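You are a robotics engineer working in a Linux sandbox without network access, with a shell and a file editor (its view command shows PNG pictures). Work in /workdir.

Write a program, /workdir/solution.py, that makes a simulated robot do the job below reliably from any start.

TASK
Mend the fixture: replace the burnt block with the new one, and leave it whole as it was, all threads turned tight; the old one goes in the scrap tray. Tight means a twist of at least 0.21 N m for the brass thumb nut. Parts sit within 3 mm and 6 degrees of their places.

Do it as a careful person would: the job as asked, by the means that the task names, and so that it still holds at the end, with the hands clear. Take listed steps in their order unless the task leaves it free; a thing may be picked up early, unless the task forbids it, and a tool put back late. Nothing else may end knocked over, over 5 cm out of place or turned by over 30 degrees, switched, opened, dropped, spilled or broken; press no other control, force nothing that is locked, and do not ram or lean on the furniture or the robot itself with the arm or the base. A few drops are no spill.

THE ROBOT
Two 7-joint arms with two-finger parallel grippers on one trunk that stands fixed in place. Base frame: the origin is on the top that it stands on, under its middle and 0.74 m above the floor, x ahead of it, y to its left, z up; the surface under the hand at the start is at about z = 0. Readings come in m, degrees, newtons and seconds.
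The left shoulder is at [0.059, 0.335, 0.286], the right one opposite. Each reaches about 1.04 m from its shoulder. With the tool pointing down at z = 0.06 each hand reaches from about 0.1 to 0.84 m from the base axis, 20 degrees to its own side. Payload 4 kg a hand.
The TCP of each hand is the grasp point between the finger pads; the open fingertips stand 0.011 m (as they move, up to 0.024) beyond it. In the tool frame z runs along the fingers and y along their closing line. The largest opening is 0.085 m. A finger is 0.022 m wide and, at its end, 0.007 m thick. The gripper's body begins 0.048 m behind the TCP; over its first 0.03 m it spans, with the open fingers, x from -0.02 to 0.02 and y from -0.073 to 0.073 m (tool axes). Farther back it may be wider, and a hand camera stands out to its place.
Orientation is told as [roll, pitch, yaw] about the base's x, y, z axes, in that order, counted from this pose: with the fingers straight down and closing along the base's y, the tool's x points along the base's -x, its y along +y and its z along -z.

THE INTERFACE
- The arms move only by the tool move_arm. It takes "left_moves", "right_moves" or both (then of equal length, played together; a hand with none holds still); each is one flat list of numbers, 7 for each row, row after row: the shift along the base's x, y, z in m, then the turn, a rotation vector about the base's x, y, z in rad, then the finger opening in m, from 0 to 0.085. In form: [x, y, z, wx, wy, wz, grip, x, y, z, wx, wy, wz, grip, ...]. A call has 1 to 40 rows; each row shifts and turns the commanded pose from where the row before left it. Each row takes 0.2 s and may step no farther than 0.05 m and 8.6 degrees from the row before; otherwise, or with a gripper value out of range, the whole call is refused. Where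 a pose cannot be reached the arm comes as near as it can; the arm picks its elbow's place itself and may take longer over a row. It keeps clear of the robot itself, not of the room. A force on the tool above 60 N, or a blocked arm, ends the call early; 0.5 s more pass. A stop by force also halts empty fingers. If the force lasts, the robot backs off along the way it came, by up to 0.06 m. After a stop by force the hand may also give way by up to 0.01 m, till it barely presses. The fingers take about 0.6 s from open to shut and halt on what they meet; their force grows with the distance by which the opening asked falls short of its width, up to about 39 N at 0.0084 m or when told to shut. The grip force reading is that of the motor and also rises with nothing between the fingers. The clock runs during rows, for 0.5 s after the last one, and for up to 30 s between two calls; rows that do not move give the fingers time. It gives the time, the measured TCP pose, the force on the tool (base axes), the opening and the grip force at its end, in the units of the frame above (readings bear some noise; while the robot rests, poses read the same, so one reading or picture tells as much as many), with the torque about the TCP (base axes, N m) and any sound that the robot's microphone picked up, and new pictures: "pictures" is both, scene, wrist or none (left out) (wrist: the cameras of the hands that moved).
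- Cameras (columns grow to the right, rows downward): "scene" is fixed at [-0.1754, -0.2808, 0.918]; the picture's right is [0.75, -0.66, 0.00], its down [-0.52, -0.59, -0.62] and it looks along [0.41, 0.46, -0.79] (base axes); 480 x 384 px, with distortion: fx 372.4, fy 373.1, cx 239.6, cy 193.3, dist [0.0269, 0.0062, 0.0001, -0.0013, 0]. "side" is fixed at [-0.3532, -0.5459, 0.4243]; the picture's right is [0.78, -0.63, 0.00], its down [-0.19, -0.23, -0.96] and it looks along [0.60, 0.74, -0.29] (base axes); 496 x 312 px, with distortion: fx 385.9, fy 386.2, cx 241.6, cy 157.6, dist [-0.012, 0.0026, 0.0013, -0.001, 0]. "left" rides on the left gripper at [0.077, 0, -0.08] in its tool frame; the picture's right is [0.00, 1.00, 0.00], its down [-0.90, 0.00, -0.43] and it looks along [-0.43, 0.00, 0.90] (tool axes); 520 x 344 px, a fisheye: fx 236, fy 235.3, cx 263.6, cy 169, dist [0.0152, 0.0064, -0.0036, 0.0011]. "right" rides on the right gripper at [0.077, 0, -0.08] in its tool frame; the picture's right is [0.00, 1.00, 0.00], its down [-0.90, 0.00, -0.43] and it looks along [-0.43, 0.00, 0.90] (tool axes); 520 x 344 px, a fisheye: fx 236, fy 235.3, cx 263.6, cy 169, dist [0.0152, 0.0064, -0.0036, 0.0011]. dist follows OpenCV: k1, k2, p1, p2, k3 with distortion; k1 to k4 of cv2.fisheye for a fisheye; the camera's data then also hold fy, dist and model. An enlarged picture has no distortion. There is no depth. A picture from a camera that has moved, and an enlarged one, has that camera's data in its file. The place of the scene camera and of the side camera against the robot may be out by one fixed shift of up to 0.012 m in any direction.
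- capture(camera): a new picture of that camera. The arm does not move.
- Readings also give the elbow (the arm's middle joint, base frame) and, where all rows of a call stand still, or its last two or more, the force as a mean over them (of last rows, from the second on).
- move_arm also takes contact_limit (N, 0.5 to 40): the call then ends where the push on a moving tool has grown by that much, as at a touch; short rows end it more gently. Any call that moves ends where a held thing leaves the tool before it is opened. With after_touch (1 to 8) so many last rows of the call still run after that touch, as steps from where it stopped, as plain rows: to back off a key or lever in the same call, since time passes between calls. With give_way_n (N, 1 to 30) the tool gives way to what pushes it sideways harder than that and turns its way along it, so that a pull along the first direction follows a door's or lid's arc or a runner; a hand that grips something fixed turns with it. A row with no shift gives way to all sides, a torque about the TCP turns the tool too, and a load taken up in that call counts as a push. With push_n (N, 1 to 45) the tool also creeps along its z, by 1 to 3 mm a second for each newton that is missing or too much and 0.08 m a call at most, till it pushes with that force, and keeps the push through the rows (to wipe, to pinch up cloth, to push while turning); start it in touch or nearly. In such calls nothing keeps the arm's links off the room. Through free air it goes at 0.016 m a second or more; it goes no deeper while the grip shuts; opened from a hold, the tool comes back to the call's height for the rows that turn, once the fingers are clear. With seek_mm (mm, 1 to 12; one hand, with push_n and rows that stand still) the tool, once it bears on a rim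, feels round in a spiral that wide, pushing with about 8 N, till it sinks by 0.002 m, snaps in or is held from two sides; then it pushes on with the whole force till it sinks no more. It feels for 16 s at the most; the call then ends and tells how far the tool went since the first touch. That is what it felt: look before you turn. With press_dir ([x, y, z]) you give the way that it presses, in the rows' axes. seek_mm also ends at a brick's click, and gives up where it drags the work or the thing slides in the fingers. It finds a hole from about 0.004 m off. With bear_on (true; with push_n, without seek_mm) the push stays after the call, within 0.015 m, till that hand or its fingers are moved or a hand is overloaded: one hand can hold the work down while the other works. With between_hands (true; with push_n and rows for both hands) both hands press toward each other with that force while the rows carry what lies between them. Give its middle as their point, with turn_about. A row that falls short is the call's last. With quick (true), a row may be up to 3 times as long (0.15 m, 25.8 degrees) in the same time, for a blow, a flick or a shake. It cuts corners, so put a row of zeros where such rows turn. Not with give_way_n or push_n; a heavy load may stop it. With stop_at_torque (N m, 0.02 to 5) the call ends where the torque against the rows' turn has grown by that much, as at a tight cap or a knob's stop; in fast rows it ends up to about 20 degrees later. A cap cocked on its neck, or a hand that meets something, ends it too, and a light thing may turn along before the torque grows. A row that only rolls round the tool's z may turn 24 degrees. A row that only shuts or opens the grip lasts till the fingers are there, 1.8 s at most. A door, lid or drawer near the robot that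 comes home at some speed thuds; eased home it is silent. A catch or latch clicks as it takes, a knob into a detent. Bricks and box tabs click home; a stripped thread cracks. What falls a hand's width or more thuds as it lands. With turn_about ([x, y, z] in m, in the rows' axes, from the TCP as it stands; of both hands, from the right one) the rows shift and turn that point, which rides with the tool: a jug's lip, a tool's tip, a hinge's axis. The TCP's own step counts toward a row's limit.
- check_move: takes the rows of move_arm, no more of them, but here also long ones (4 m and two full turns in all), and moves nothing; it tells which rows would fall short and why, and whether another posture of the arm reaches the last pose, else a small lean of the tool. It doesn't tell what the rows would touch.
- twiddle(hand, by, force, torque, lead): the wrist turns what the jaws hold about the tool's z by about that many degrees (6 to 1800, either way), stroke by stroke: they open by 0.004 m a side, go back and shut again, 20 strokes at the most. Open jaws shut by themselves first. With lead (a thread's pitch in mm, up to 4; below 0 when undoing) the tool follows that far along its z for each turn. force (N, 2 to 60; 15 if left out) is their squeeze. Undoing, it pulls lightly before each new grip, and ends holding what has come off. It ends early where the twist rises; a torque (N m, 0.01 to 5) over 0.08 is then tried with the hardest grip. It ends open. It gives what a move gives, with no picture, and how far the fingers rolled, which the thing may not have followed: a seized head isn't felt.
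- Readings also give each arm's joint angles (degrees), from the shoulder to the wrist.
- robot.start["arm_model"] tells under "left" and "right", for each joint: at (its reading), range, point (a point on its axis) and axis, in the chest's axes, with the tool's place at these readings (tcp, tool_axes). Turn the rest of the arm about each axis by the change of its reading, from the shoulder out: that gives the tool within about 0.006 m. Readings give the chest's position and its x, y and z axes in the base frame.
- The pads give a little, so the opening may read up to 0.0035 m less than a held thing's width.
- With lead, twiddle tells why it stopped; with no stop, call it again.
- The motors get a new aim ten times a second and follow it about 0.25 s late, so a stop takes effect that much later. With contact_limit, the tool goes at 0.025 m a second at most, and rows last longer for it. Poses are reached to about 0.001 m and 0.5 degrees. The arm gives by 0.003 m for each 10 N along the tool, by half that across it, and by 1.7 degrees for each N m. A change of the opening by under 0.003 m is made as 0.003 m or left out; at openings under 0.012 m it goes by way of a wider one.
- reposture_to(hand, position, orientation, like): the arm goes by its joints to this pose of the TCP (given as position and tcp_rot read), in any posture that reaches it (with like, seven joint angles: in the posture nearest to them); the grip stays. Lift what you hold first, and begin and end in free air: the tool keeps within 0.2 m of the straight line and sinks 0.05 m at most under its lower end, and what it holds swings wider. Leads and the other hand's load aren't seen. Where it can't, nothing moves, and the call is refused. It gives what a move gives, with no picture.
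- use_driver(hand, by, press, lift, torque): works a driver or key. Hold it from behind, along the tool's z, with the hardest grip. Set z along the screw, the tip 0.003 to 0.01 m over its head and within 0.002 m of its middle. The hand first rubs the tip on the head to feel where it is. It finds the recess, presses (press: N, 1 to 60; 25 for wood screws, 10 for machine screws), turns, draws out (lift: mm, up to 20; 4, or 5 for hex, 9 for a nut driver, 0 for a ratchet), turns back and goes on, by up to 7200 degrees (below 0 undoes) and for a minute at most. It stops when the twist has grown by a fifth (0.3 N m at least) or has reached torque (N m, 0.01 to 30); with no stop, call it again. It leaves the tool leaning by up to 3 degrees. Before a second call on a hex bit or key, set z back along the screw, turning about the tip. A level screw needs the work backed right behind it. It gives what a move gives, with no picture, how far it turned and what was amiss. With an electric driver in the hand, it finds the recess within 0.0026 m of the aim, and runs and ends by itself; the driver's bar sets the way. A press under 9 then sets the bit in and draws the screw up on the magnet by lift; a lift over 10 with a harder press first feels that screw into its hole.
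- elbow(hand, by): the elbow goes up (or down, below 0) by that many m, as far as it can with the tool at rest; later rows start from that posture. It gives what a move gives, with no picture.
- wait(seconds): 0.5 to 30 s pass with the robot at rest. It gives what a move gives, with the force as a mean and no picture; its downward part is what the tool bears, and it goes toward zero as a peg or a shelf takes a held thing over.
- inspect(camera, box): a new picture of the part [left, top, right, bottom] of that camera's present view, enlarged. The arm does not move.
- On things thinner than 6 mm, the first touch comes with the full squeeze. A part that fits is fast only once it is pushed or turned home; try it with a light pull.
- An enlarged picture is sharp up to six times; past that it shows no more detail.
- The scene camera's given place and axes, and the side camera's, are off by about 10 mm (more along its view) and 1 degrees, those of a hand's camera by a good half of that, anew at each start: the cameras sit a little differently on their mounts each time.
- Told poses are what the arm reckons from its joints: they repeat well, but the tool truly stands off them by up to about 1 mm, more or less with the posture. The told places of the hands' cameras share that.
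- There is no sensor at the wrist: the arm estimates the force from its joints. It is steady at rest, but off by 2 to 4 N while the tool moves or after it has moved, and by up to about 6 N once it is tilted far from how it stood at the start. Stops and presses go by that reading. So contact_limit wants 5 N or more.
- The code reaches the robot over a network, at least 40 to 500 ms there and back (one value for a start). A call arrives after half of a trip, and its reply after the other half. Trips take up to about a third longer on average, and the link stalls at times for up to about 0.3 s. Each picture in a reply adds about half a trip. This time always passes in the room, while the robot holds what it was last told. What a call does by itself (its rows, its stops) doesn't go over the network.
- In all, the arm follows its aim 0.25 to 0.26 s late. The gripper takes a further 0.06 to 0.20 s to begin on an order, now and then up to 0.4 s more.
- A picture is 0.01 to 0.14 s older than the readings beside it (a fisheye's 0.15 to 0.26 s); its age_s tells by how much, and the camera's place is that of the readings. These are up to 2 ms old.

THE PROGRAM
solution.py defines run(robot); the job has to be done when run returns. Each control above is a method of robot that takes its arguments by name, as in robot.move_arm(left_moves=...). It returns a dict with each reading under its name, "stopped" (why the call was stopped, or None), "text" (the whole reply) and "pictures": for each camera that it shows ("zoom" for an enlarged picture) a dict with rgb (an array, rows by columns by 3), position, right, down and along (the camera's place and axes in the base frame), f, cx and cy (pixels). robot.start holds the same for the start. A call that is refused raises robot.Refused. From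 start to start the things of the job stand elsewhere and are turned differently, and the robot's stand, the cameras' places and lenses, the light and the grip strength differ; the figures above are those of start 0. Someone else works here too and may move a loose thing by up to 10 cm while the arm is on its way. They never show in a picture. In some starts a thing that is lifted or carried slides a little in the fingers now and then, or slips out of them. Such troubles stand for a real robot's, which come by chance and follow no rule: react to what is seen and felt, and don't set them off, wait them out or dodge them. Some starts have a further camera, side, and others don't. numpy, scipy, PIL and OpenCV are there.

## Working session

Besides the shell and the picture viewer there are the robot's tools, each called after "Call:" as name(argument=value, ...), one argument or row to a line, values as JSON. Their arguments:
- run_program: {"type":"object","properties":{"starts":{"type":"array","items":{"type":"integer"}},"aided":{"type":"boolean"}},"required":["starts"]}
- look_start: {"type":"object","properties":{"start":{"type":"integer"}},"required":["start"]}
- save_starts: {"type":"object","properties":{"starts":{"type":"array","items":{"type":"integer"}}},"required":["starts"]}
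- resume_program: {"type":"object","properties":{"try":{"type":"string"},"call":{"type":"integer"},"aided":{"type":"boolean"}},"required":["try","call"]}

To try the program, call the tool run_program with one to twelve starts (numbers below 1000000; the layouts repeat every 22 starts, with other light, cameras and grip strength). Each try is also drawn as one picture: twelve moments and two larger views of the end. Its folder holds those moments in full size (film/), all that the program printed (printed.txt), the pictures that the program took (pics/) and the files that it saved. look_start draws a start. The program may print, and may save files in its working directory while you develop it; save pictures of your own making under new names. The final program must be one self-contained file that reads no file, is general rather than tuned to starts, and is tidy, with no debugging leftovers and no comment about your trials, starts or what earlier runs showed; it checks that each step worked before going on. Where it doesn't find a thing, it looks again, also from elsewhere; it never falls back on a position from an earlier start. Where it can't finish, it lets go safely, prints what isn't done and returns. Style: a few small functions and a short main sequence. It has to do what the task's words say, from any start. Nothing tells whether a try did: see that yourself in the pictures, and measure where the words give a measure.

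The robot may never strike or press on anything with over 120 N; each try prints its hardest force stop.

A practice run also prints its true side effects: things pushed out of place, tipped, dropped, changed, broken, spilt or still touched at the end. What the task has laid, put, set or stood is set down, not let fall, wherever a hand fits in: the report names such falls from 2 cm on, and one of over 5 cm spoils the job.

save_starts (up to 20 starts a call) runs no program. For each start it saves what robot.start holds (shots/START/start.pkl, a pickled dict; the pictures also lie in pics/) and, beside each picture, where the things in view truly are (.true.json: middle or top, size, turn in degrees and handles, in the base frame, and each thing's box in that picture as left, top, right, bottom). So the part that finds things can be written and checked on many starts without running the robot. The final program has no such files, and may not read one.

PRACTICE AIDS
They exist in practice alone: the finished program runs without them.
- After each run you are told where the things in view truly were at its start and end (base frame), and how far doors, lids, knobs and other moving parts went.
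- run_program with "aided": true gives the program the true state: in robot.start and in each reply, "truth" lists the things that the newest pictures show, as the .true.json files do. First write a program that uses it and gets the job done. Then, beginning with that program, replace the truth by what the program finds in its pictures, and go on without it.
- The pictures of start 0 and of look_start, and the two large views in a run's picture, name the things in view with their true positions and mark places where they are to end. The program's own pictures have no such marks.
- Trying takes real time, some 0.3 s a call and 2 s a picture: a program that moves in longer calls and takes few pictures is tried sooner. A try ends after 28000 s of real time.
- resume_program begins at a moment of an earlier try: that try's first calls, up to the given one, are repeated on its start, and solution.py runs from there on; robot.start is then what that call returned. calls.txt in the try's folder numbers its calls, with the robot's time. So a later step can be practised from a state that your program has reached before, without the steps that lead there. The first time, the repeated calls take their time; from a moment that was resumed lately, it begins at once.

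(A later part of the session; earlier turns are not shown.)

Call:
run_program(
  starts=[215,1,5,7,9,12,16,19,21,13],
  aided=true,
)

```text
start 215: the program ran to its end; ended at 3913 s after 1752 calls; force stops 0; side effects: none; picture: runs/038_start215/film.png
truly, at the start (base frame, m): fixture base middle [0.216, 0.128, 0.071], turned -109.0 degrees; new block middle [0.077, -0.214, 0.015], turned -135.0 degrees; blue nest plate middle [0.216, 0.128, 0.083], turned -109.0 degrees; black spacer middle [0.24, 0.199, 0.1], turned -109.0 degrees; black spacer middle [0.192, 0.057, 0.1], turned -109.0 degrees; press bar middle [0.216, 0.128, 0.112], turned -109.0 degrees; brass thumb nut middle [0.24, 0.199, 0.133], turned -109.0 degrees; brass thumb nut middle [0.192, 0.057, 0.133], turned -109.0 degrees; burnt block middle [0.216, 0.128, 0.067], turned -109.0 degrees; scrap tray top [0.235, -0.21, 0.004], turned -90.0 degrees; bottom second small parts cabinet drawer middle [0.565, -0.052, 0.339], slid to 0.0 (shut 0.0, open 0.125); third second small parts cabinet drawer middle [0.565, -0.052, 0.412], slid to 0.0 (shut 0.0, open 0.125); bottom third small parts cabinet drawer middle [0.565, -0.149, 0.339], slid to 0.0 (shut 0.0, open 0.125); third third small parts cabinet drawer middle [0.565, -0.149, 0.412], slid to 0.0 (shut 0.0, open 0.125); bottom left small parts cabinet drawer middle [0.565, 0.045, 0.339], slid to 0.0 (shut 0.0, open 0.125); third left small parts cabinet drawer middle [0.565, 0.045, 0.412], slid to 0.0 (shut 0.0, open 0.125)
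truly, at the end (base frame, m): fixture base middle [0.216, 0.128, 0.071], turned -109.0 degrees; new block middle [0.077, -0.214, 0.015], turned -135.0 degrees; blue nest plate middle [0.216, 0.128, 0.083], turned -108.0 degrees; black spacer middle [0.24, 0.199, 0.1], turned -110.0 degrees; black spacer middle [0.192, 0.057, 0.1], turned 98.0 degrees; press bar middle [0.297, 0.046, 0.018], turned -111.0 degrees; brass thumb nut middle [0.222, 0.324, 0.008], turned -159.0 degrees; brass thumb nut middle [0.274, 0.29, 0.008], turned 179.0 degrees; burnt block middle [0.216, 0.129, 0.067], turned -109.0 degrees; scrap tray top [0.234, -0.223, 0.004], turned -90.0 degrees; leaflet middle [0.474, -0.028, 0.133], turned -103.0 degrees; scrap tray middle [0.234, -0.223, 0.015], turned -90.0 degrees; bottom second small parts cabinet drawer middle [0.565, -0.052, 0.339], slid to 0.0 (shut 0.0, open 0.125); bottom left small parts cabinet drawer middle [0.565, 0.045, 0.339], slid to 0.0 (shut 0.0, open 0.125); third second small parts cabinet drawer middle [0.565, -0.052, 0.412], slid to 0.0 (shut 0.0, open 0.125); bottom right small parts cabinet drawer middle [0.565, -0.246, 0.339], slid to 0.0 (shut 0.0, open 0.125)
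truly, parts that move: bottom second small parts cabinet drawer slides from 0 (shut) to 125 (open) mm: 0 at the start, 0 to 0 on the way, 0 at the end; third second small parts cabinet drawer slides from 0 (shut) to 125 (open) mm: 0 at the start, 0 to 0 on the way, 0 at the end; bottom third small parts cabinet drawer slides from 0 (shut) to 125 (open) mm: 0 at the start, 0 to 0 on the way, 0 at the end; third third small parts cabinet drawer slides from 0 (shut) to 125 (open) mm: 0 at the start, 0 to 0 on the way, 0 at the end; bottom left small parts cabinet drawer slides from 0 (shut) to 125 (open) mm: 0 at the start, 0 to 0 on the way, 0 at the end; third left small parts cabinet drawer slides from 0 (shut) to 125 (open) mm: 0 at the start, 0 to 0 on the way, 0 at the end; third right small parts cabinet drawer slides from 0 (shut) to 125 (open) mm: 0 at the start, 0 to 0 on the way, 0 at the end; bottom right small parts cabinet drawer slides from 0 (shut) to 125 (open) mm: 0 at the start, 0 to 0 on the way, 0 at the end
DROP spacer pick [ 0.1889 -0.046   0.0449]
stop stop
t 3912.8 troubles 43 ['the arm was stopped on its way', 'the fingers missed the nest plat', 'the hand cannot get down', 'the nest plate is not to be seen', 'the press bar has been moved']

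start 1: the program ran to its end; ended at 2468 s after 1062 calls; force stops 0; side effects: none; picture: runs/038_start1/film.png
truly, at the start (base frame, m): fixture base middle [0.212, -0.045, 0.071], turned -87.0 degrees; new block middle [0.022, -0.139, 0.015], turned 172.0 degrees; blue nest plate middle [0.212, -0.045, 0.083], turned -87.0 degrees; black spacer middle [0.208, 0.03, 0.1], turned -87.0 degrees; black spacer middle [0.217, -0.12, 0.1], turned -87.0 degrees; press bar middle [0.212, -0.045, 0.112], turned -87.0 degrees; brass thumb nut middle [0.208, 0.03, 0.133], turned -87.0 degrees; brass thumb nut middle [0.217, -0.12, 0.133], turned -87.0 degrees; burnt block middle [0.212, -0.045, 0.067], turned -87.0 degrees; scrap tray top [0.235, -0.31, 0.004], turned -90.0 degrees; third left small parts cabinet drawer middle [0.565, -0.055, 0.412], slid to 0.0 (shut 0.0, open 0.125); bottom left small parts cabinet drawer middle [0.565, -0.055, 0.339], slid to 0.0 (shut 0.0, open 0.125); second left small parts cabinet drawer middle [0.565, -0.055, 0.485], slid to 0.0 (shut 0.0, open 0.125); bottom right small parts cabinet drawer middle [0.565, -0.346, 0.339], slid to 0.0 (shut 0.0, open 0.125); third right small parts cabinet drawer middle [0.565, -0.346, 0.412], slid to 0.0 (shut 0.0, open 0.125); second right small parts cabinet drawer middle [0.565, -0.346, 0.485], slid to 0.0 (shut 0.0, open 0.125)
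truly, at the end (base frame, m): 
truly, parts that move: third left small parts cabinet drawer slides from 0 (shut) to 125 (open) mm: 0 at the start, 0 to 0 on the way, 0 at the end; bottom left small parts cabinet drawer slides from 0 (shut) to 125 (open) mm: 0 at the start, 0 to 0 on the way, 0 at the end; second left small parts cabinet drawer slides from 0 (shut) to 125 (open) mm: 0 at the start, 0 to 0 on the way, 0 at the end; bottom right small parts cabinet drawer slides from 0 (shut) to 125 (open) mm: 0 at the start, 0 to 0 on the way, 0 at the end; third right small parts cabinet drawer slides from 0 (shut) to 125 (open) mm: 0 at the start, 0 to 0 on the way, 0 at the end; second right small parts cabinet drawer slides from 0 (shut) to 125 (open) mm: 0 at the start, 0 to 0 on the way, 0 at the end; bottom third small parts cabinet drawer slides from 0 (shut) to 125 (open) mm: 0 at the start, 0 to 0 on the way, 0 at the end; third third small parts cabinet drawer slides from 0 (shut) to 125 (open) mm: 0 at the start, 0 to 0 on the way, 0 at the end
DROP press bar put [ 0.3383 -0.1414  0.1029]
stop stop
t 2468.2 troubles 24 ['the arm was stopped on its way', 'there is no way to move the pres']

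start 5: the program ran to its end; ended at 2127 s after 1125 calls; force stops 0; side effects: none; picture: runs/038_start5/film.png
truly, at the start (base frame, m): fixture base middle [0.243, 0.041, 0.071], turned -105.0 degrees; new block middle [0.022, -0.127, 0.015], turned 79.0 degrees; blue nest plate middle [0.243, 0.041, 0.083], turned -105.0 degrees; black spacer middle [0.262, 0.113, 0.1], turned -105.0 degrees; black spacer middle [0.223, -0.031, 0.1], turned -105.0 degrees; press bar middle [0.243, 0.041, 0.112], turned -105.0 degrees; brass thumb nut middle [0.262, 0.113, 0.133], turned -105.0 degrees; brass thumb nut middle [0.223, -0.031, 0.133], turned -105.0 degrees; burnt block middle [0.243, 0.041, 0.067], turned -105.0 degrees; scrap tray top [0.235, -0.21, 0.004], turned -90.0 degrees; third right small parts cabinet drawer middle [0.565, -0.246, 0.412], slid to 0.0 (shut 0.0, open 0.125); third third small parts cabinet drawer middle [0.565, -0.149, 0.412], slid to 0.0 (shut 0.0, open 0.125); bottom right small parts cabinet drawer middle [0.565, -0.246, 0.339], slid to 0.0 (shut 0.0, open 0.125); second right small parts cabinet drawer middle [0.565, -0.246, 0.485], slid to 0.0 (shut 0.0, open 0.125); bottom third small parts cabinet drawer middle [0.565, -0.149, 0.339], slid to 0.0 (shut 0.0, open 0.125); second third small parts cabinet drawer middle [0.565, -0.149, 0.485], slid to 0.0 (shut 0.0, open 0.125)
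truly, at the end (base frame, m): fixture base middle [0.243, 0.041, 0.071], turned -105.0 degrees; new block middle [0.022, -0.127, 0.015], turned 79.0 degrees; blue nest plate middle [0.243, 0.041, 0.083], turned -105.0 degrees; black spacer middle [0.262, 0.113, 0.1], turned -155.0 degrees; black spacer middle [0.223, -0.031, 0.1], turned -118.0 degrees; press bar middle [0.243, 0.041, 0.112], turned 75.0 degrees; brass thumb nut middle [0.223, 0.307, 0.008], turned -157.0 degrees; brass thumb nut middle [0.276, 0.273, 0.008], turned 180.0 degrees; burnt block middle [0.243, 0.041, 0.067], turned -105.0 degrees; scrap tray top [0.232, -0.22, 0.004], turned -91.0 degrees; top right small parts cabinet drawer middle [0.565, -0.246, 0.558], slid to 0.0 (shut 0.0, open 0.125); second right small parts cabinet drawer middle [0.565, -0.246, 0.485], slid to 0.0 (shut 0.0, open 0.125); top third small parts cabinet drawer middle [0.565, -0.149, 0.558], slid to 0.0 (shut 0.0, open 0.125); second third small parts cabinet drawer middle [0.565, -0.149, 0.485], slid to 0.0 (shut 0.0, open 0.125); third right small parts cabinet drawer middle [0.565, -0.246, 0.412], slid to 0.0 (shut 0.0, open 0.125); top second small parts cabinet drawer middle [0.565, -0.052, 0.558], slid to 0.0 (shut 0.0, open 0.125)
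truly, parts that move: third right small parts cabinet drawer slides from 0 (shut) to 125 (open) mm: 0 at the start, 0 to 0 on the way, 0 at the end; third third small parts cabinet drawer slides from 0 (shut) to 125 (open) mm: 0 at the start, 0 to 0 on the way, 0 at the end; bottom right small parts cabinet drawer slides from 0 (shut) to 125 (open) mm: 0 at the start, 0 to 0 on the way, 0 at the end; second right small parts cabinet drawer slides from 0 (shut) to 125 (open) mm: 0 at the start, 0 to 0 on the way, 0 at the end; bottom third small parts cabinet drawer slides from 0 (shut) to 125 (open) mm: 0 at the start, 0 to 0 on the way, 0 at the end; second third small parts cabinet drawer slides from 0 (shut) to 125 (open) mm: 0 at the start, 0 to 0 on the way, 0 at the end; second second small parts cabinet drawer slides from 0 (shut) to 125 (open) mm: 0 at the start, 0 to 0 on the way, 0 at the end; second left small parts cabinet drawer slides from 0 (shut) to 125 (open) mm: 0 at the start, 0 to 0 on the way, 0 at the end
DROP nest plate pick [0.1382 0.1069 0.0338]
DROP nest plate put [ 0.2436 -0.0894  0.3368]
t 2127.3 troubles 14 ['the arm was stopped on its way', 'the fingers missed the nest plat', 'the nest plate did not come away', 'the nest plate is not to be seen', 'there is no way to move the nest']

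start 7: the program ran to its end; ended at 1947 s after 891 calls; force stops 0; side effects: none; picture: runs/038_start7/film.png
truly, at the start (base frame, m): fixture base middle [0.255, 0.046, 0.071], turned -89.0 degrees; new block middle [-0.006, -0.158, 0.015], turned 99.0 degrees; blue nest plate middle [0.255, 0.046, 0.083], turned -89.0 degrees; black spacer middle [0.254, 0.121, 0.1], turned -89.0 degrees; black spacer middle [0.257, -0.029, 0.1], turned -89.0 degrees; press bar middle [0.255, 0.046, 0.112], turned -89.0 degrees; brass thumb nut middle [0.254, 0.121, 0.133], turned -89.0 degrees; brass thumb nut middle [0.257, -0.029, 0.133], turned -89.0 degrees; burnt block middle [0.255, 0.046, 0.067], turned -89.0 degrees; scrap tray top [0.235, -0.31, 0.004], turned -90.0 degrees; bottom third small parts cabinet drawer middle [0.565, -0.249, 0.339], slid to 0.0 (shut 0.0, open 0.125); bottom second small parts cabinet drawer middle [0.565, -0.152, 0.339], slid to 0.0 (shut 0.0, open 0.125); third third small parts cabinet drawer middle [0.565, -0.249, 0.412], slid to 0.0 (shut 0.0, open 0.125); third second small parts cabinet drawer middle [0.565, -0.152, 0.412], slid to 0.0 (shut 0.0, open 0.125); bottom right small parts cabinet drawer middle [0.565, -0.346, 0.339], slid to 0.0 (shut 0.0, open 0.125); bottom left small parts cabinet drawer middle [0.565, -0.055, 0.339], slid to 0.0 (shut 0.0, open 0.125)
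truly, at the end (base frame, m): fixture base middle [0.255, 0.046, 0.071], turned -89.0 degrees; new block middle [-0.006, -0.158, 0.015], turned 99.0 degrees; blue nest plate middle [0.255, 0.046, 0.083], turned -89.0 degrees; black spacer middle [0.253, 0.121, 0.1], turned -87.0 degrees; black spacer middle [0.258, -0.029, 0.1], turned -90.0 degrees; press bar middle [0.393, -0.335, 0.013], turned -87.0 degrees; brass thumb nut middle [0.31, 0.219, 0.008], turned -134.0 degrees; brass thumb nut middle [0.134, -0.218, 0.008], turned 135.0 degrees; burnt block middle [0.255, 0.046, 0.067], turned -89.0 degrees; scrap tray top [0.235, -0.31, 0.004], turned -90.0 degrees; scrap tray middle [0.235, -0.31, 0.015], turned -90.0 degrees; top right small parts cabinet drawer middle [0.565, -0.346, 0.558], slid to 0.0 (shut 0.0, open 0.125); top third small parts cabinet drawer middle [0.565, -0.249, 0.558], slid to 0.0 (shut 0.0, open 0.125); bottom third small parts cabinet drawer middle [0.565, -0.249, 0.339], slid to 0.0 (shut 0.0, open 0.125); bottom second small parts cabinet drawer middle [0.565, -0.152, 0.339], slid to 0.0 (shut 0.0, open 0.125); second right small parts cabinet drawer middle [0.565, -0.346, 0.485], slid to 0.0 (shut 0.0, open 0.125)
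truly, parts that move: bottom third small parts cabinet drawer slides from 0 (shut) to 125 (open) mm: 0 at the start, 0 to 0 on the way, 0 at the end; bottom second small parts cabinet drawer slides from 0 (shut) to 125 (open) mm: 0 at the start, 0 to 0 on the way, 0 at the end; third third small parts cabinet drawer slides from 0 (shut) to 125 (open) mm: 0 at the start, 0 to 0 on the way, 0 at the end; third second small parts cabinet drawer slides from 0 (shut) to 125 (open) mm: 0 at the start, 0 to 0 on the way, 0 at the end; bottom right small parts cabinet drawer slides from 0 (shut) to 125 (open) mm: 0 at the start, 0 to 0 on the way, 0 at the end; bottom left small parts cabinet drawer slides from 0 (shut) to 125 (open) mm: 0 at the start, 0 to 0 on the way, 0 at the end; second right small parts cabinet drawer slides from 0 (shut) to 125 (open) mm: 0 at the start, 0 to 0 on the way, 0 at the end; third right small parts cabinet drawer slides from 0 (shut) to 125 (open) mm: 0 at the start, 0 to 0 on the way, 0 at the end
stop stop
t 1946.9 troubles 24 ['the arm was stopped on its way', 'the press bar is not to be seen', 'there is no clear way', 'there is no way to move the pres']

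start 9: the program ran to its end; ended at 1468 s after 673 calls; force stops 0; side effects: none; picture: runs/038_start9/film.png
truly, at the start (base frame, m): fixture base middle [0.151, 0.117, 0.071], turned -81.0 degrees; new block middle [0.108, -0.189, 0.015], turned -65.0 degrees; blue nest plate middle [0.151, 0.117, 0.083], turned -81.0 degrees; black spacer middle [0.139, 0.192, 0.1], turned -81.0 degrees; black spacer middle [0.162, 0.043, 0.1], turned -81.0 degrees; press bar middle [0.151, 0.117, 0.112], turned -81.0 degrees; brass thumb nut middle [0.139, 0.192, 0.133], turned -81.0 degrees; brass thumb nut middle [0.162, 0.043, 0.133], turned -81.0 degrees; burnt block middle [0.151, 0.117, 0.067], turned -81.0 degrees; scrap tray top [0.235, -0.26, 0.004], turned -90.0 degrees; bottom left small parts cabinet drawer middle [0.565, -0.005, 0.339], slid to 0.0 (shut 0.0, open 0.125); bottom second small parts cabinet drawer middle [0.565, -0.102, 0.339], slid to 0.0 (shut 0.0, open 0.125); third left small parts cabinet drawer middle [0.565, -0.005, 0.412], slid to 0.0 (shut 0.0, open 0.125); third second small parts cabinet drawer middle [0.565, -0.102, 0.412], slid to 0.0 (shut 0.0, open 0.125); bottom third small parts cabinet drawer middle [0.565, -0.199, 0.339], slid to 0.0 (shut 0.0, open 0.125); second left small parts cabinet drawer middle [0.565, -0.005, 0.485], slid to 0.0 (shut 0.0, open 0.125)
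truly, at the end (base frame, m): fixture base middle [0.151, 0.118, 0.071], turned -81.0 degrees; new block middle [0.108, -0.189, 0.015], turned -65.0 degrees; blue nest plate middle [0.151, 0.118, 0.083], turned -81.0 degrees; black spacer middle [0.14, 0.191, 0.1], turned -81.0 degrees; black spacer middle [0.162, 0.043, 0.1], turned 32.0 degrees; press bar middle [0.15, 0.118, 0.112], turned 99.0 degrees; brass thumb nut middle [0.222, 0.274, 0.008], turned 67.0 degrees; brass thumb nut middle [0.292, 0.133, 0.008], turned 180.0 degrees; burnt block middle [0.15, 0.118, 0.067], turned -81.0 degrees; scrap tray top [0.235, -0.26, 0.004], turned -90.0 degrees; top right small parts cabinet drawer middle [0.565, -0.296, 0.558], slid to 0.0 (shut 0.0, open 0.125); top third small parts cabinet drawer middle [0.565, -0.199, 0.558], slid to 0.0 (shut 0.0, open 0.125); second right small parts cabinet drawer middle [0.565, -0.296, 0.485], slid to 0.0 (shut 0.0, open 0.125); second third small parts cabinet drawer middle [0.565, -0.199, 0.485], slid to 0.0 (shut 0.0, open 0.125); top second small parts cabinet drawer middle [0.565, -0.102, 0.558], slid to 0.0 (shut 0.0, open 0.125); third right small parts cabinet drawer middle [0.565, -0.296, 0.412], slid to 0.0 (shut 0.0, open 0.125)
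truly, parts that move: bottom left small parts cabinet drawer slides from 0 (shut) to 125 (open) mm: 0 at the start, 0 to 0 on the way, 0 at the end; bottom second small parts cabinet drawer slides from 0 (shut) to 125 (open) mm: 0 at the start, 0 to 0 on the way, 0 at the end; third left small parts cabinet drawer slides from 0 (shut) to 125 (open) mm: 0 at the start, 0 to 0 on the way, 0 at the end; third second small parts cabinet drawer slides from 0 (shut) to 125 (open) mm: 0 at the start, 0 to 0 on the way, 0 at the end; bottom third small parts cabinet drawer slides from 0 (shut) to 125 (open) mm: 0 at the start, 0 to 0 on the way, 0 at the end; second left small parts cabinet drawer slides from 0 (shut) to 125 (open) mm: 0 at the start, 0 to 0 on the way, 0 at the end; second right small parts cabinet drawer slides from 0 (shut) to 125 (open) mm: 0 at the start, 0 to 0 on the way, 0 at the end; third right small parts cabinet drawer slides from 0 (shut) to 125 (open) mm: 0 at the start, 0 to 0 on the way, 0 at the end
DROP nest plate pick [ 0.1732 -0.0118  0.0773]
t 1468.2 troubles 5 ['the arm was stopped on its way', 'the fingers missed the nest plat', 'there is no way to move the nest']

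start 12: the program ran to its end; ended at 4678 s after 1939 calls; force stops 0; side effects: none; picture: runs/038_start12/film.png
truly, at the start (base frame, m): fixture base middle [0.196, 0.114, 0.071], turned -101.0 degrees; new block middle [0.011, -0.134, 0.015], turned 63.0 degrees; blue nest plate middle [0.196, 0.114, 0.083], turned -101.0 degrees; black spacer middle [0.21, 0.188, 0.1], turned -101.0 degrees; black spacer middle [0.182, 0.04, 0.1], turned -101.0 degrees; press bar middle [0.196, 0.114, 0.112], turned -101.0 degrees; brass thumb nut middle [0.21, 0.188, 0.133], turned -101.0 degrees; brass thumb nut middle [0.182, 0.04, 0.133], turned -101.0 degrees; burnt block middle [0.196, 0.114, 0.067], turned -101.0 degrees; scrap tray top [0.185, -0.16, 0.004], turned -90.0 degrees; bottom second small parts cabinet drawer middle [0.515, -0.002, 0.339], slid to 0.0 (shut 0.0, open 0.125); bottom left small parts cabinet drawer middle [0.515, 0.095, 0.339], slid to 0.0 (shut 0.0, open 0.125); third second small parts cabinet drawer middle [0.515, -0.002, 0.412], slid to 0.0 (shut 0.0, open 0.125); bottom third small parts cabinet drawer middle [0.515, -0.099, 0.339], slid to 0.0 (shut 0.0, open 0.125); third left small parts cabinet drawer middle [0.515, 0.095, 0.412], slid to 0.0 (shut 0.0, open 0.125); third third small parts cabinet drawer middle [0.515, -0.099, 0.412], slid to 0.0 (shut 0.0, open 0.125)
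truly, at the end (base frame, m): fixture base middle [0.196, 0.114, 0.071], turned -101.0 degrees; new block middle [0.011, -0.134, 0.015], turned 63.0 degrees; blue nest plate middle [0.195, 0.114, 0.083], turned 79.0 degrees; black spacer middle [0.21, 0.188, 0.1], turned -105.0 degrees; black spacer middle [0.182, 0.04, 0.1], turned -112.0 degrees; press bar middle [0.303, 0.129, 0.013], turned -88.0 degrees; brass thumb nut middle [0.311, -0.253, 0.008], turned -121.0 degrees; brass thumb nut middle [0.294, -0.024, 0.008], turned 158.0 degrees; burnt block middle [0.196, 0.114, 0.067], turned -100.0 degrees; scrap tray top [0.185, -0.16, 0.004], turned -90.0 degrees; leaflet middle [0.423, 0.101, 0.133], turned -88.0 degrees; bottom left small parts cabinet drawer middle [0.515, 0.095, 0.339], slid to 0.0 (shut 0.0, open 0.125); top left small parts cabinet drawer middle [0.515, 0.095, 0.558], slid to 0.0 (shut 0.0, open 0.125); scrap tray middle [0.185, -0.16, 0.015], turned -90.0 degrees; bottom second small parts cabinet drawer middle [0.515, -0.002, 0.339], slid to 0.0 (shut 0.0, open 0.125); second left small parts cabinet drawer middle [0.515, 0.095, 0.485], slid to 0.0 (shut 0.0, open 0.125)
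truly, parts that move: bottom second small parts cabinet drawer slides from 0 (shut) to 125 (open) mm: 0 at the start, 0 to 0 on the way, 0 at the end; bottom left small parts cabinet drawer slides from 0 (shut) to 125 (open) mm: 0 at the start, 0 to 0 on the way, 0 at the end; third second small parts cabinet drawer slides from 0 (shut) to 125 (open) mm: 0 at the start, 0 to 0 on the way, 0 at the end; bottom third small parts cabinet drawer slides from 0 (shut) to 125 (open) mm: 0 at the start, 0 to 0 on the way, 0 at the end; third left small parts cabinet drawer slides from 0 (shut) to 125 (open) mm: 0 at the start, 0 to 0 on the way, 0 at the end; third third small parts cabinet drawer slides from 0 (shut) to 125 (open) mm: 0 at the start, 0 to 0 on the way, 0 at the end; second right small parts cabinet drawer slides from 0 (shut) to 125 (open) mm: 0 at the start, 0 to 0 on the way, 0 at the end; third right small parts cabinet drawer slides from 0 (shut) to 125 (open) mm: 0 at the start, 0 to 0 on the way, 0 at the end
DROP thumb nut put [ 0.2978 -0.3489  0.1051]
DROP thumb nut put [ 0.3016 -0.4     0.0895]
DROP spacer put [ 0.1883 -0.0188  0.1896]
stop stop
t 4677.9 troubles 44 ['the arm was stopped on its way', 'the hand cannot get down', 'the spacer is not where it was', 'there is no way to move the pres']

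start 16: the program ran to its end; ended at 1953 s after 868 calls; force stops 0; side effects: none; picture: runs/038_start16/film.png
truly, at the start (base frame, m): fixture base middle [0.156, 0.146, 0.071], turned -96.0 degrees; new block middle [0.01, -0.199, 0.015], turned -84.0 degrees; blue nest plate middle [0.156, 0.146, 0.083], turned -96.0 degrees; black spacer middle [0.165, 0.22, 0.1], turned -96.0 degrees; black spacer middle [0.148, 0.071, 0.1], turned -96.0 degrees; press bar middle [0.156, 0.146, 0.112], turned -96.0 degrees; brass thumb nut middle [0.165, 0.22, 0.133], turned -96.0 degrees; brass thumb nut middle [0.148, 0.071, 0.133], turned -96.0 degrees; burnt block middle [0.156, 0.146, 0.067], turned -96.0 degrees; scrap tray top [0.277, -0.117, 0.004], turned -94.0 degrees; bottom left small parts cabinet drawer middle [0.565, -0.055, 0.339], slid to 0.0 (shut 0.0, open 0.125); third left small parts cabinet drawer middle [0.565, -0.055, 0.412], slid to 0.0 (shut 0.0, open 0.125); leaflet middle [0.497, 0.03, 0.133], turned -93.0 degrees; bottom second small parts cabinet drawer middle [0.565, -0.152, 0.339], slid to 0.0 (shut 0.0, open 0.125); second left small parts cabinet drawer middle [0.565, -0.055, 0.485], slid to 0.0 (shut 0.0, open 0.125); third second small parts cabinet drawer middle [0.565, -0.152, 0.412], slid to 0.0 (shut 0.0, open 0.125)
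truly, at the end (base frame, m): fixture base middle [0.156, 0.146, 0.071], turned -96.0 degrees; new block middle [0.01, -0.199, 0.015], turned -84.0 degrees; blue nest plate middle [0.156, 0.146, 0.083], turned -96.0 degrees; black spacer middle [0.164, 0.22, 0.1], turned -96.0 degrees; black spacer middle [0.147, 0.071, 0.1], turned -96.0 degrees; press bar middle [0.293, 0.066, 0.018], turned -154.0 degrees; brass thumb nut middle [0.31, 0.308, 0.008], turned -91.0 degrees; brass thumb nut middle [0.258, 0.291, 0.008], turned 157.0 degrees; burnt block middle [0.156, 0.146, 0.067], turned -96.0 degrees; scrap tray top [0.277, -0.117, 0.004], turned -94.0 degrees; leaflet middle [0.497, 0.03, 0.133], turned -93.0 degrees; scrap tray middle [0.277, -0.117, 0.015], turned -94.0 degrees; bottom left small parts cabinet drawer middle [0.565, -0.055, 0.339], slid to 0.0 (shut 0.0, open 0.125); third left small parts cabinet drawer middle [0.565, -0.055, 0.412], slid to 0.0 (shut 0.0, open 0.125); bottom second small parts cabinet drawer middle [0.565, -0.152, 0.339], slid to 0.0 (shut 0.0, open 0.125); second left small parts cabinet drawer middle [0.565, -0.055, 0.485], slid to 0.0 (shut 0.0, open 0.125)
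truly, parts that move: bottom left small parts cabinet drawer slides from 0 (shut) to 125 (open) mm: 0 at the start, 0 to 0 on the way, 0 at the end; third left small parts cabinet drawer slides from 0 (shut) to 125 (open) mm: 0 at the start, 0 to 0 on the way, 0 at the end; bottom second small parts cabinet drawer slides from 0 (shut) to 125 (open) mm: 0 at the start, 0 to 0 on the way, 0 at the end; second left small parts cabinet drawer slides from 0 (shut) to 125 (open) mm: 0 at the start, 0 to 0 on the way, 0 at the end; third second small parts cabinet drawer slides from 0 (shut) to 125 (open) mm: 0 at the start, 0 to 0 on the way, 0 at the end; second right small parts cabinet drawer slides from 0 (shut) to 125 (open) mm: 0 at the start, 0 to 0 on the way, 0 at the end; third right small parts cabinet drawer slides from 0 (shut) to 125 (open) mm: 0 at the start, 0 to 0 on the way, 0 at the end; second third small parts cabinet drawer slides from 0 (shut) to 125 (open) mm: 0 at the start, 0 to 0 on the way, 0 at the end
stop stop
t 1952.5 troubles 24 ['the arm was stopped on its way', 'the press bar is not to be seen', 'there is no way to move the pres']

start 19: the program ran to its end; ended at 1885 s after 818 calls; force stops 0; side effects: none; picture: runs/038_start19/film.png
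truly, at the start (base frame, m): fixture base middle [0.167, 0.029, 0.071], turned -119.0 degrees; new block middle [0.08, -0.208, 0.015], turned -110.0 degrees; blue nest plate middle [0.167, 0.029, 0.083], turned -119.0 degrees; black spacer middle [0.204, 0.095, 0.1], turned -119.0 degrees; black spacer middle [0.131, -0.037, 0.1], turned -119.0 degrees; press bar middle [0.167, 0.029, 0.112], turned -119.0 degrees; brass thumb nut middle [0.204, 0.095, 0.133], turned -119.0 degrees; brass thumb nut middle [0.131, -0.037, 0.133], turned -119.0 degrees; burnt block middle [0.167, 0.029, 0.067], turned -119.0 degrees; scrap tray top [0.235, -0.21, 0.004], turned -90.0 degrees; bottom right small parts cabinet drawer middle [0.565, -0.245, 0.339], slid to 0.0 (shut 0.0, open 0.125); third right small parts cabinet drawer middle [0.565, -0.245, 0.412], slid to 0.0 (shut 0.0, open 0.125); bottom third small parts cabinet drawer middle [0.565, -0.148, 0.339], slid to 0.0 (shut 0.0, open 0.125); third third small parts cabinet drawer middle [0.565, -0.148, 0.412], slid to 0.0 (shut 0.0, open 0.125); second right small parts cabinet drawer middle [0.565, -0.245, 0.485], slid to 0.0 (shut 0.0, open 0.125); second third small parts cabinet drawer middle [0.565, -0.148, 0.485], slid to 0.0 (shut 0.0, open 0.125)
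truly, at the end (base frame, m): fixture base middle [0.167, 0.029, 0.071], turned -119.0 degrees; new block middle [0.08, -0.208, 0.015], turned -110.0 degrees; blue nest plate middle [0.167, 0.029, 0.083], turned -119.0 degrees; black spacer middle [0.203, 0.095, 0.1], turned -130.0 degrees; black spacer middle [0.131, -0.037, 0.1], turned -118.0 degrees; press bar middle [0.252, -0.051, 0.022], turned -135.0 degrees; brass thumb nut middle [0.013, 0.168, 0.008], turned 141.0 degrees; brass thumb nut middle [0.258, 0.29, 0.008], turned -140.0 degrees; burnt block middle [0.167, 0.029, 0.067], turned -119.0 degrees; scrap tray top [0.235, -0.211, 0.004], turned -90.0 degrees; top left small parts cabinet drawer middle [0.565, 0.046, 0.558], slid to 0.0 (shut 0.0, open 0.125); leaflet middle [0.401, 0.195, 0.133], turned -86.0 degrees; second left small parts cabinet drawer middle [0.565, 0.046, 0.485], slid to 0.0 (shut 0.0, open 0.125)
truly, parts that move: bottom right small parts cabinet drawer slides from 0 (shut) to 125 (open) mm: 0 at the start, 0 to 0 on the way, 0 at the end; third right small parts cabinet drawer slides from 0 (shut) to 125 (open) mm: 0 at the start, 0 to 0 on the way, 0 at the end; bottom third small parts cabinet drawer slides from 0 (shut) to 125 (open) mm: 0 at the start, 0 to 0 on the way, 0 at the end; third third small parts cabinet drawer slides from 0 (shut) to 125 (open) mm: 0 at the start, 0 to 0 on the way, 0 at the end; second right small parts cabinet drawer slides from 0 (shut) to 125 (open) mm: 0 at the start, 0 to 0 on the way, 0 at the end; second third small parts cabinet drawer slides from 0 (shut) to 125 (open) mm: 0 at the start, 0 to 0 on the way, 0 at the end; top right small parts cabinet drawer slides from 0 (shut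) to 125 (open) mm: 0 at the start, 0 to 0 on the way, 0 at the end; top third small parts cabinet drawer slides from 0 (shut) to 125 (open) mm: 0 at the start, 0 to 0 on the way, 0 at the end
stop stop
t 1884.6 troubles 24 ['the arm was stopped on its way', 'the press bar is not to be seen', 'there is no way to move the pres']

start 21: the program ran to its end; ended at 2906 s after 1468 calls; force stops 0; side effects: none; picture: runs/038_start21/film.png
truly, at the start (base frame, m): fixture base middle [0.273, 0.135, 0.071], turned -87.0 degrees; new block middle [0.029, -0.159, 0.015], turned -26.0 degrees; blue nest plate middle [0.273, 0.135, 0.083], turned -87.0 degrees; black spacer middle [0.269, 0.209, 0.1], turned -87.0 degrees; black spacer middle [0.276, 0.06, 0.1], turned -87.0 degrees; press bar middle [0.273, 0.135, 0.112], turned -87.0 degrees; brass thumb nut middle [0.269, 0.209, 0.133], turned -87.0 degrees; brass thumb nut middle [0.276, 0.06, 0.133], turned -87.0 degrees; burnt block middle [0.273, 0.135, 0.067], turned -87.0 degrees; scrap tray top [0.235, -0.21, 0.004], turned -90.0 degrees; bottom second small parts cabinet drawer middle [0.565, -0.051, 0.339], slid to 0.0 (shut 0.0, open 0.125); third second small parts cabinet drawer middle [0.565, -0.051, 0.412], slid to 0.0 (shut 0.0, open 0.125); bottom left small parts cabinet drawer middle [0.565, 0.046, 0.339], slid to 0.0 (shut 0.0, open 0.125); bottom third small parts cabinet drawer middle [0.565, -0.148, 0.339], slid to 0.0 (shut 0.0, open 0.125); third left small parts cabinet drawer middle [0.565, 0.046, 0.412], slid to 0.0 (shut 0.0, open 0.125); third third small parts cabinet drawer middle [0.565, -0.148, 0.412], slid to 0.0 (shut 0.0, open 0.125)
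truly, at the end (base frame, m): fixture base middle [0.271, 0.134, 0.071], turned -86.0 degrees; new block middle [0.029, -0.159, 0.015], turned -26.0 degrees; blue nest plate middle [0.27, 0.134, 0.083], turned -86.0 degrees; black spacer middle [0.266, 0.21, 0.1], turned 19.0 degrees; black spacer middle [0.275, 0.06, 0.1], turned -62.0 degrees; press bar middle [0.27, 0.135, 0.112], turned 93.0 degrees; brass thumb nut middle [0.223, 0.307, 0.008], turned -155.0 degrees; brass thumb nut middle [0.31, -0.078, 0.008], turned 158.0 degrees; burnt block middle [0.27, 0.134, 0.067], turned -86.0 degrees; scrap tray top [0.235, -0.21, 0.004], turned -90.0 degrees; top right small parts cabinet drawer middle [0.565, -0.245, 0.558], slid to 0.0 (shut 0.0, open 0.125); second right small parts cabinet drawer middle [0.565, -0.245, 0.485], slid to 0.0 (shut 0.0, open 0.125); top third small parts cabinet drawer middle [0.565, -0.148, 0.558], slid to 0.0 (shut 0.0, open 0.125); second third small parts cabinet drawer middle [0.565, -0.148, 0.485], slid to 0.0 (shut 0.0, open 0.125); third right small parts cabinet drawer middle [0.565, -0.245, 0.412], slid to 0.0 (shut 0.0, open 0.125); top second small parts cabinet drawer middle [0.565, -0.051, 0.558], slid to 0.0 (shut 0.0, open 0.125)
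truly, parts that move: bottom second small parts cabinet drawer slides from 0 (shut) to 125 (open) mm: 0 at the start, 0 to 0 on the way, 0 at the end; third second small parts cabinet drawer slides from 0 (shut) to 125 (open) mm: 0 at the start, 0 to 0 on the way, 0 at the end; bottom left small parts cabinet drawer slides from 0 (shut) to 125 (open) mm: 0 at the start, 0 to 0 on the way, 0 at the end; bottom third small parts cabinet drawer slides from 0 (shut) to 125 (open) mm: 0 at the start, 0 to 0 on the way, 0 at the end; third left small parts cabinet drawer slides from 0 (shut) to 125 (open) mm: 0 at the start, 0 to 0 on the way, 0 at the end; third third small parts cabinet drawer slides from 0 (shut) to 125 (open) mm: 0 at the start, 0 to 0 on the way, 0 at the end; second right small parts cabinet drawer slides from 0 (shut) to 125 (open) mm: 0 at the start, 0 to 0 on the way, 0 at the end; third right small parts cabinet drawer slides from 0 (shut) to 125 (open) mm: 0 at the start, 0 to 0 on the way, 0 at the end
DROP spacer put [0.274  0.2806 0.1208]
t 2906.0 troubles 24 ['the arm was stopped on its way', 'the nest plate did not come away', 'the press bar did not come away', 'the press bar is not to be seen']

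start 13: the program ran to its end; ended at 2430 s after 1065 calls; force stops 1, the hardest at 60 N; side effects: none; picture: runs/038_start13/film.png
truly, at the start (base frame, m): fixture base middle [0.219, 0.119, 0.071], turned -80.0 degrees; new block middle [0.104, -0.185, 0.015], turned -103.0 degrees; blue nest plate middle [0.219, 0.119, 0.083], turned -80.0 degrees; black spacer middle [0.232, 0.045, 0.1], turned -80.0 degrees; press bar middle [0.219, 0.119, 0.112], turned -80.0 degrees; brass thumb nut middle [0.205, 0.192, 0.133], turned -80.0 degrees; brass thumb nut middle [0.232, 0.045, 0.133], turned -80.0 degrees; burnt block middle [0.219, 0.119, 0.067], turned -80.0 degrees; scrap tray top [0.235, -0.21, 0.004], turned -90.0 degrees; bottom second small parts cabinet drawer middle [0.565, -0.052, 0.339], slid to 0.0 (shut 0.0, open 0.125); third second small parts cabinet drawer middle [0.565, -0.052, 0.412], slid to 0.0 (shut 0.0, open 0.125); bottom left small parts cabinet drawer middle [0.565, 0.045, 0.339], slid to 0.0 (shut 0.0, open 0.125); third left small parts cabinet drawer middle [0.565, 0.045, 0.412], slid to 0.0 (shut 0.0, open 0.125); second second small parts cabinet drawer middle [0.565, -0.052, 0.485], slid to 0.0 (shut 0.0, open 0.125); second left small parts cabinet drawer middle [0.565, 0.045, 0.485], slid to 0.0 (shut 0.0, open 0.125); bottom third small parts cabinet drawer middle [0.565, -0.149, 0.339], slid to 0.0 (shut 0.0, open 0.125)
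truly, at the end (base frame, m): fixture base middle [0.219, 0.118, 0.071], turned -80.0 degrees; new block middle [0.104, -0.185, 0.015], turned -103.0 degrees; blue nest plate middle [0.326, 0.05, 0.006], turned -77.0 degrees; black spacer middle [0.136, -0.008, 0.015], turned -70.0 degrees; black spacer middle [0.258, -0.042, 0.015], turned -143.0 degrees; press bar middle [0.273, 0.294, 0.013], turned 138.0 degrees; brass thumb nut middle [0.206, 0.272, 0.008], turned 90.0 degrees; brass thumb nut middle [0.308, -0.044, 0.008], turned -157.0 degrees; burnt block middle [0.218, 0.118, 0.067], turned -80.0 degrees; scrap tray top [0.235, -0.21, 0.004], turned -90.0 degrees; leaflet middle [0.479, 0.026, 0.133], turned -91.0 degrees; bottom left small parts cabinet drawer middle [0.565, 0.045, 0.339], slid to 0.0 (shut 0.0, open 0.125); scrap tray middle [0.235, -0.21, 0.015], turned -90.0 degrees; bottom second small parts cabinet drawer middle [0.565, -0.052, 0.339], slid to 0.0 (shut 0.0, open 0.125); third left small parts cabinet drawer middle [0.565, 0.045, 0.412], slid to 0.0 (shut 0.0, open 0.125); second left small parts cabinet drawer middle [0.565, 0.045, 0.485], slid to 0.0 (shut 0.0, open 0.125)
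truly, parts that move: bottom second small parts cabinet drawer slides from 0 (shut) to 125 (open) mm: 0 at the start, 0 to 0 on the way, 0 at the end; third second small parts cabinet drawer slides from 0 (shut) to 125 (open) mm: 0 at the start, 0 to 0 on the way, 0 at the end; bottom left small parts cabinet drawer slides from 0 (shut) to 125 (open) mm: 0 at the start, 0 to 0 on the way, 0 at the end; third left small parts cabinet drawer slides from 0 (shut) to 125 (open) mm: 0 at the start, 0 to 0 on the way, 0 at the end; second second small parts cabinet drawer slides from 0 (shut) to 125 (open) mm: 0 at the start, 0 to 0 on the way, 0 at the end; second left small parts cabinet drawer slides from 0 (shut) to 125 (open) mm: 0 at the start, 0 to 0 on the way, 0 at the end; bottom third small parts cabinet drawer slides from 0 (shut) to 125 (open) mm: 0 at the start, 0 to 0 on the way, 0 at the end; second right small parts cabinet drawer slides from 0 (shut) to 125 (open) mm: 0 at the start, 0 to 0 on the way, 0 at the end
stop stop
t 2430.3 troubles 25 ['the arm was stopped on its way', 'the hand cannot get down', 'the nest plate is not to be seen', 'there is no way to move the nest']
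```

```bash
cd /workdir; for d in runs/038_*; do echo $d; grep -E "^OUT|^FORCED" $d/log.txt | cut -c1-300; done
```

```text
runs/038_start1
FORCED press bar [ 0.27  -0.048  0.188]
OUT FAIL press bar off drop 2013 |  [310 -89  -3] lean 0 e [ 0.3  1.2 16. ] yaw 0.6 tilt 180 | ['there is no way to move ', 'the arm was stopped on i', 'there is no way to move ', 'there is no way to move ', 'there is no way to move '] END  [ 320 -322   13] lean 0 e [ 3.  -4.5  0. ] yaw -1.7 tilt 18
runs/038_start12
OUT ok thumb nut off  390 |  [ 294 -326    8] lean 0 e [0.1 1.2 0. ] tilt 0 | ['the arm was stopped on i', 'the arm was stopped on i'] END  [ 310 -254    8] lean 0 e [0.7 0.9 0. ] tilt 0
FORCED press bar [0.249 0.218 0.186]
OUT ok press bar off drop 1231 |  [294 225  -3] lean 0 e [ 0.8  0.9 16. ] yaw -0.6 tilt 180 | ['there is no way to move ', 'there is no way to move ', 'there is no way to move ', 'there is no way to move ', 'there is no way to move '] END  [221 324  13] lean 0 e [ 0.5  1.  -0. ] yaw -0.1 tilt 0
FORCED nest plate [0.082 0.15  0.144]
OUT ok nest plate back drop 161 |  [ 82 150  37] lean 20 e [ 0.5  0.5 -0.5] yaw -0.6 tilt 20 | [] END  [195 113  83] lean 0 e [0.6 0.5 0. ] yaw -0.5 tilt 0
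OUT ok spacer back  428 |  [104 -55  10] lean 90 e [ 0.6  1.  -1. ] tilt 90 | ['the arm was stopped on i', 'the  is not where it was'] END  [181  40 100] lean 0 e [-0.5  0.4  0. ] tilt 0
FORCED press bar [0.249 0.221 0.178]
OUT FAIL press bar back drop 1974 |  [293 219  -3] lean 0 e [ 0.9  0.9 16. ] yaw 0.0 tilt 180 | ['there is no way to move ', 'there is no way to move ', 'there is no way to move ', 'there is no way to move ', 'there is no way to move '] END  [302 101  -3] lean 0 e [ 0.5 28.4 16. ] yaw -0.4 tilt 180
runs/038_start13
FORCED press bar [0.205 0.124 0.189]
OUT ok press bar off drop 137 |  [91 56 13] lean 0 e [ 0.7 -0.2 -0. ] yaw 0.4 tilt 0 | [] END  [275 289  13] lean 0 e [ 0.2  0.8 -0. ] yaw 0.1 tilt 0
FORCED nest plate [0.263 0.116 0.181]
OUT FAIL nest plate off drop 1742 |  [321 124  38] lean 26 e [0.1 0.4 0.5] yaw -0.2 tilt 25 | ['there is no way to move ', 'there is no way to move ', 'there is no way to move ', 'there is no way to move ', 'there is no way to move '] END  [325  50   6] lean 0 e [ 1. -0.  0.] yaw -0.1 tilt 0
runs/038_start16
FORCED press bar [0.226 0.054 0.19 ]
OUT FAIL press bar off drop 1479 |  [283  81  16] lean 69 e [ 10.3 -14.8   2.3] yaw -0.0 tilt 90 | ['the  is not to be seen', 'the  is not to be seen', 'the  is not to be seen', 'the  is not to be seen', 'the  is not to be seen'] END  [285  79  15] lean 61 e [  8.4 -13.3   3.5] yaw -0.1 tilt 90
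runs/038_start19
FORCED press bar [0.224 0.119 0.189]
OUT FAIL press bar off drop 1434 |  [325 201  11] lean 49 e [ -73.1 -252.2   10.5] yaw -49.2 tilt 138 | ['the  is not to be seen', 'the  is not to be seen', 'the  is not to be seen', 'there is no way to move ', 'the  is not to be seen'] END  [328 166  11] lean 49 e [ -75.9 -217.2   10.5] yaw -49.3 t
runs/038_start21
FORCED press bar [0.21  0.132 0.168]
OUT ok press bar off drop 201 |  [153 126  -3] lean 0 e [ 1.2  0.7 16. ] yaw 0.5 tilt 180 | [] END  [188 -26  13] lean 0 e [ 0.8 -0.  -0. ] yaw -0.2 tilt 0
FORCED nest plate [0.271 0.134 0.175]
OUT ok nest plate off drop 111 |  [138 135   6] lean 0 e [1.2 0.5 0. ] yaw 0.5 tilt 0 | [] END  [134 115   6] lean 0 e [ 0.7 -0.1  0. ] yaw -0.1 tilt 0
FORCED nest plate [0.147 0.124 0.116]
OUT ok nest plate back drop 126 |  [127 118   6] lean 0 e [1.4 0.2 0. ] yaw 0.5 tilt 0 | [] END  [271 134  83] lean 0 e [ 0.7 -0.2  0. ] yaw 0.4 tilt 0
OUT ok spacer back  116 |  [275 293  15] lean 0 e [0.8 0.5 0. ] tilt 0 | ['the arm was stopped on i'] END  [268 210 100] lean 0 e [2.1 0.3 0. ] tilt 0
FORCED press bar [0.271 0.135 0.19 ]
OUT ok press bar back drop 1772 |  [270 134 127] lean 9 e [ 0.7 -0.1  0.2] yaw 0.1 tilt 9 | ['the  is not to be seen', 'the  is not to be seen', 'the  is not to be seen', 'the  did not come away', 'the  did not come away'] END  [269 134 112] lean 0 e [0.8 0.6 0. ] yaw -0.7 tilt 0
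runs/038_start215
FORCED press bar [0.31  0.027 0.101]
OUT ok press bar off drop 148 |  [305  33  13] lean 0 e [ 0.8 -0.1 -0. ] yaw 0.2 tilt 0 | [] END  [309  11  13] lean 0 e [ 0.6  0.4 -0. ] yaw 0.2 tilt 0
FORCED nest plate [0.24  0.139 0.182]
OUT ok nest plate off drop 1051 |  [307 128  15] lean 24 e [-0.1  0.2 -0.2] yaw -0.4 tilt 22 | ['the  is not to be seen', 'there is no way to move ', 'there is no way to move ', 'there is no way to move ', 'there is no way to move '] END  [ 82 150   6] lean 0 e [ 0.9 -0.5  0. ] yaw 0.2 tilt 0
FORCED nest plate [0.14  0.145 0.139]
OUT ok nest plate back drop 127 |  [ 80 152   6] lean 0 e [ 0.8 -0.2  0. ] yaw 0.5 tilt 0 | [] END  [216 128  83] lean 0 e [ 0.4 -0.4  0. ] yaw 0.8 tilt 0
OUT ok spacer back  469 |  [191 -36  10] lean 90 e [-0.  -0.3 -1. ] tilt 90 | ['the  is not where it was', 'the  did not come away', 'the  did not go down'] END  [192  58 100] lean 0 e [ 0.5 -0.9  0. ] tilt 180
FORCED press bar [0.268 0.073 0.197]
OUT FAIL press bar back drop 1537 |  [283  52  13] lean 0 e [ 0.4 -0.3 -0. ] yaw 0.3 tilt 0 | ['the arm was stopped on i', 'there is no way to move ', 'the  is not to be seen', 'the  is not to be seen', 'the  is not to be seen'] END  [ 372 -128   15] lean 56 e [-75.3 174.1   2.9] yaw -7.5 tilt 90
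runs/038_start5
FORCED nest plate [0.242 0.04  0.12 ]
OUT ok nest plate off drop 104 |  [242  40  82] lean 0 e [0.1 0.1 1. ] yaw 0.0 tilt 0 | [] END  [117  97   6] lean 0 e [0.6 0.7 0. ] yaw -0.4 tilt 0
FORCED nest plate [0.173 0.072 0.175]
OUT ok nest plate back drop 1196 |  [132  72  10] lean 2 e [-0.1  0.2 -4.4] yaw 0.3 tilt 180 | ['the fingers missed the ', 'the fingers missed the ', 'the fingers missed the ', 'the fingers missed the ', 'the fingers missed the '] END  [242  41  83] lean 0 e [-0.1 -0.5  0. ] yaw 0.2 tilt 0
FORCED press bar [0.224 0.131 0.189]
OUT ok press bar back drop 199 |  [186 191  -3] lean 0 e [ 0.6  0.6 16. ] yaw 0.3 tilt 180 | [] END  [242  40 112] lean 0 e [1.  0.7 0. ] yaw 0.2 tilt 0
runs/038_start7
FORCED press bar [ 0.313 -0.041  0.187]
OUT FAIL press bar off drop 1524 |  [346 -52  -3] lean 0 e [ 0.3  0.3 16. ] yaw 0.3 tilt 180 | ['there is no way to move ', 'there is no way to move ', 'there is no way to move ', 'there is no way to move ', 'there is no way to move '] END  [ 391 -365   -3] lean 0 e [ 1.7 29.9 16. ] yaw 0.5 tilt 180
runs/038_start9
FORCED nest plate [0.161 0.056 0.181]
OUT ok nest plate off drop 215 |  [167  24  62] lean 20 e [ 0.2 -0.1  0.8] yaw -0.1 tilt 20 | ['the fingers missed the '] END  [274  -7   6] lean 0 e [0.7 0.1 0. ] yaw 0.3 tilt 0
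FORCED nest plate [0.253 0.054 0.123]
OUT ok nest plate back drop 224 |  [257  53   6] lean 0 e [0.6 0.5 0. ] yaw 0.1 tilt 0 | ['there is no way to move '] END  [150 117  83] lean 0 e [0.8 0.5 0. ] yaw 0.4 tilt 0
FORCED press bar [0.222 0.273 0.163]
OUT ok press bar back drop 259 |  [187 337  -3] lean 0 e [ 0.2  0.2 16. ] yaw -0.4 tilt 180 | [] END  [150 118 112] lean 0 e [0.  0.3 0. ] yaw 0.4 tilt 0
```

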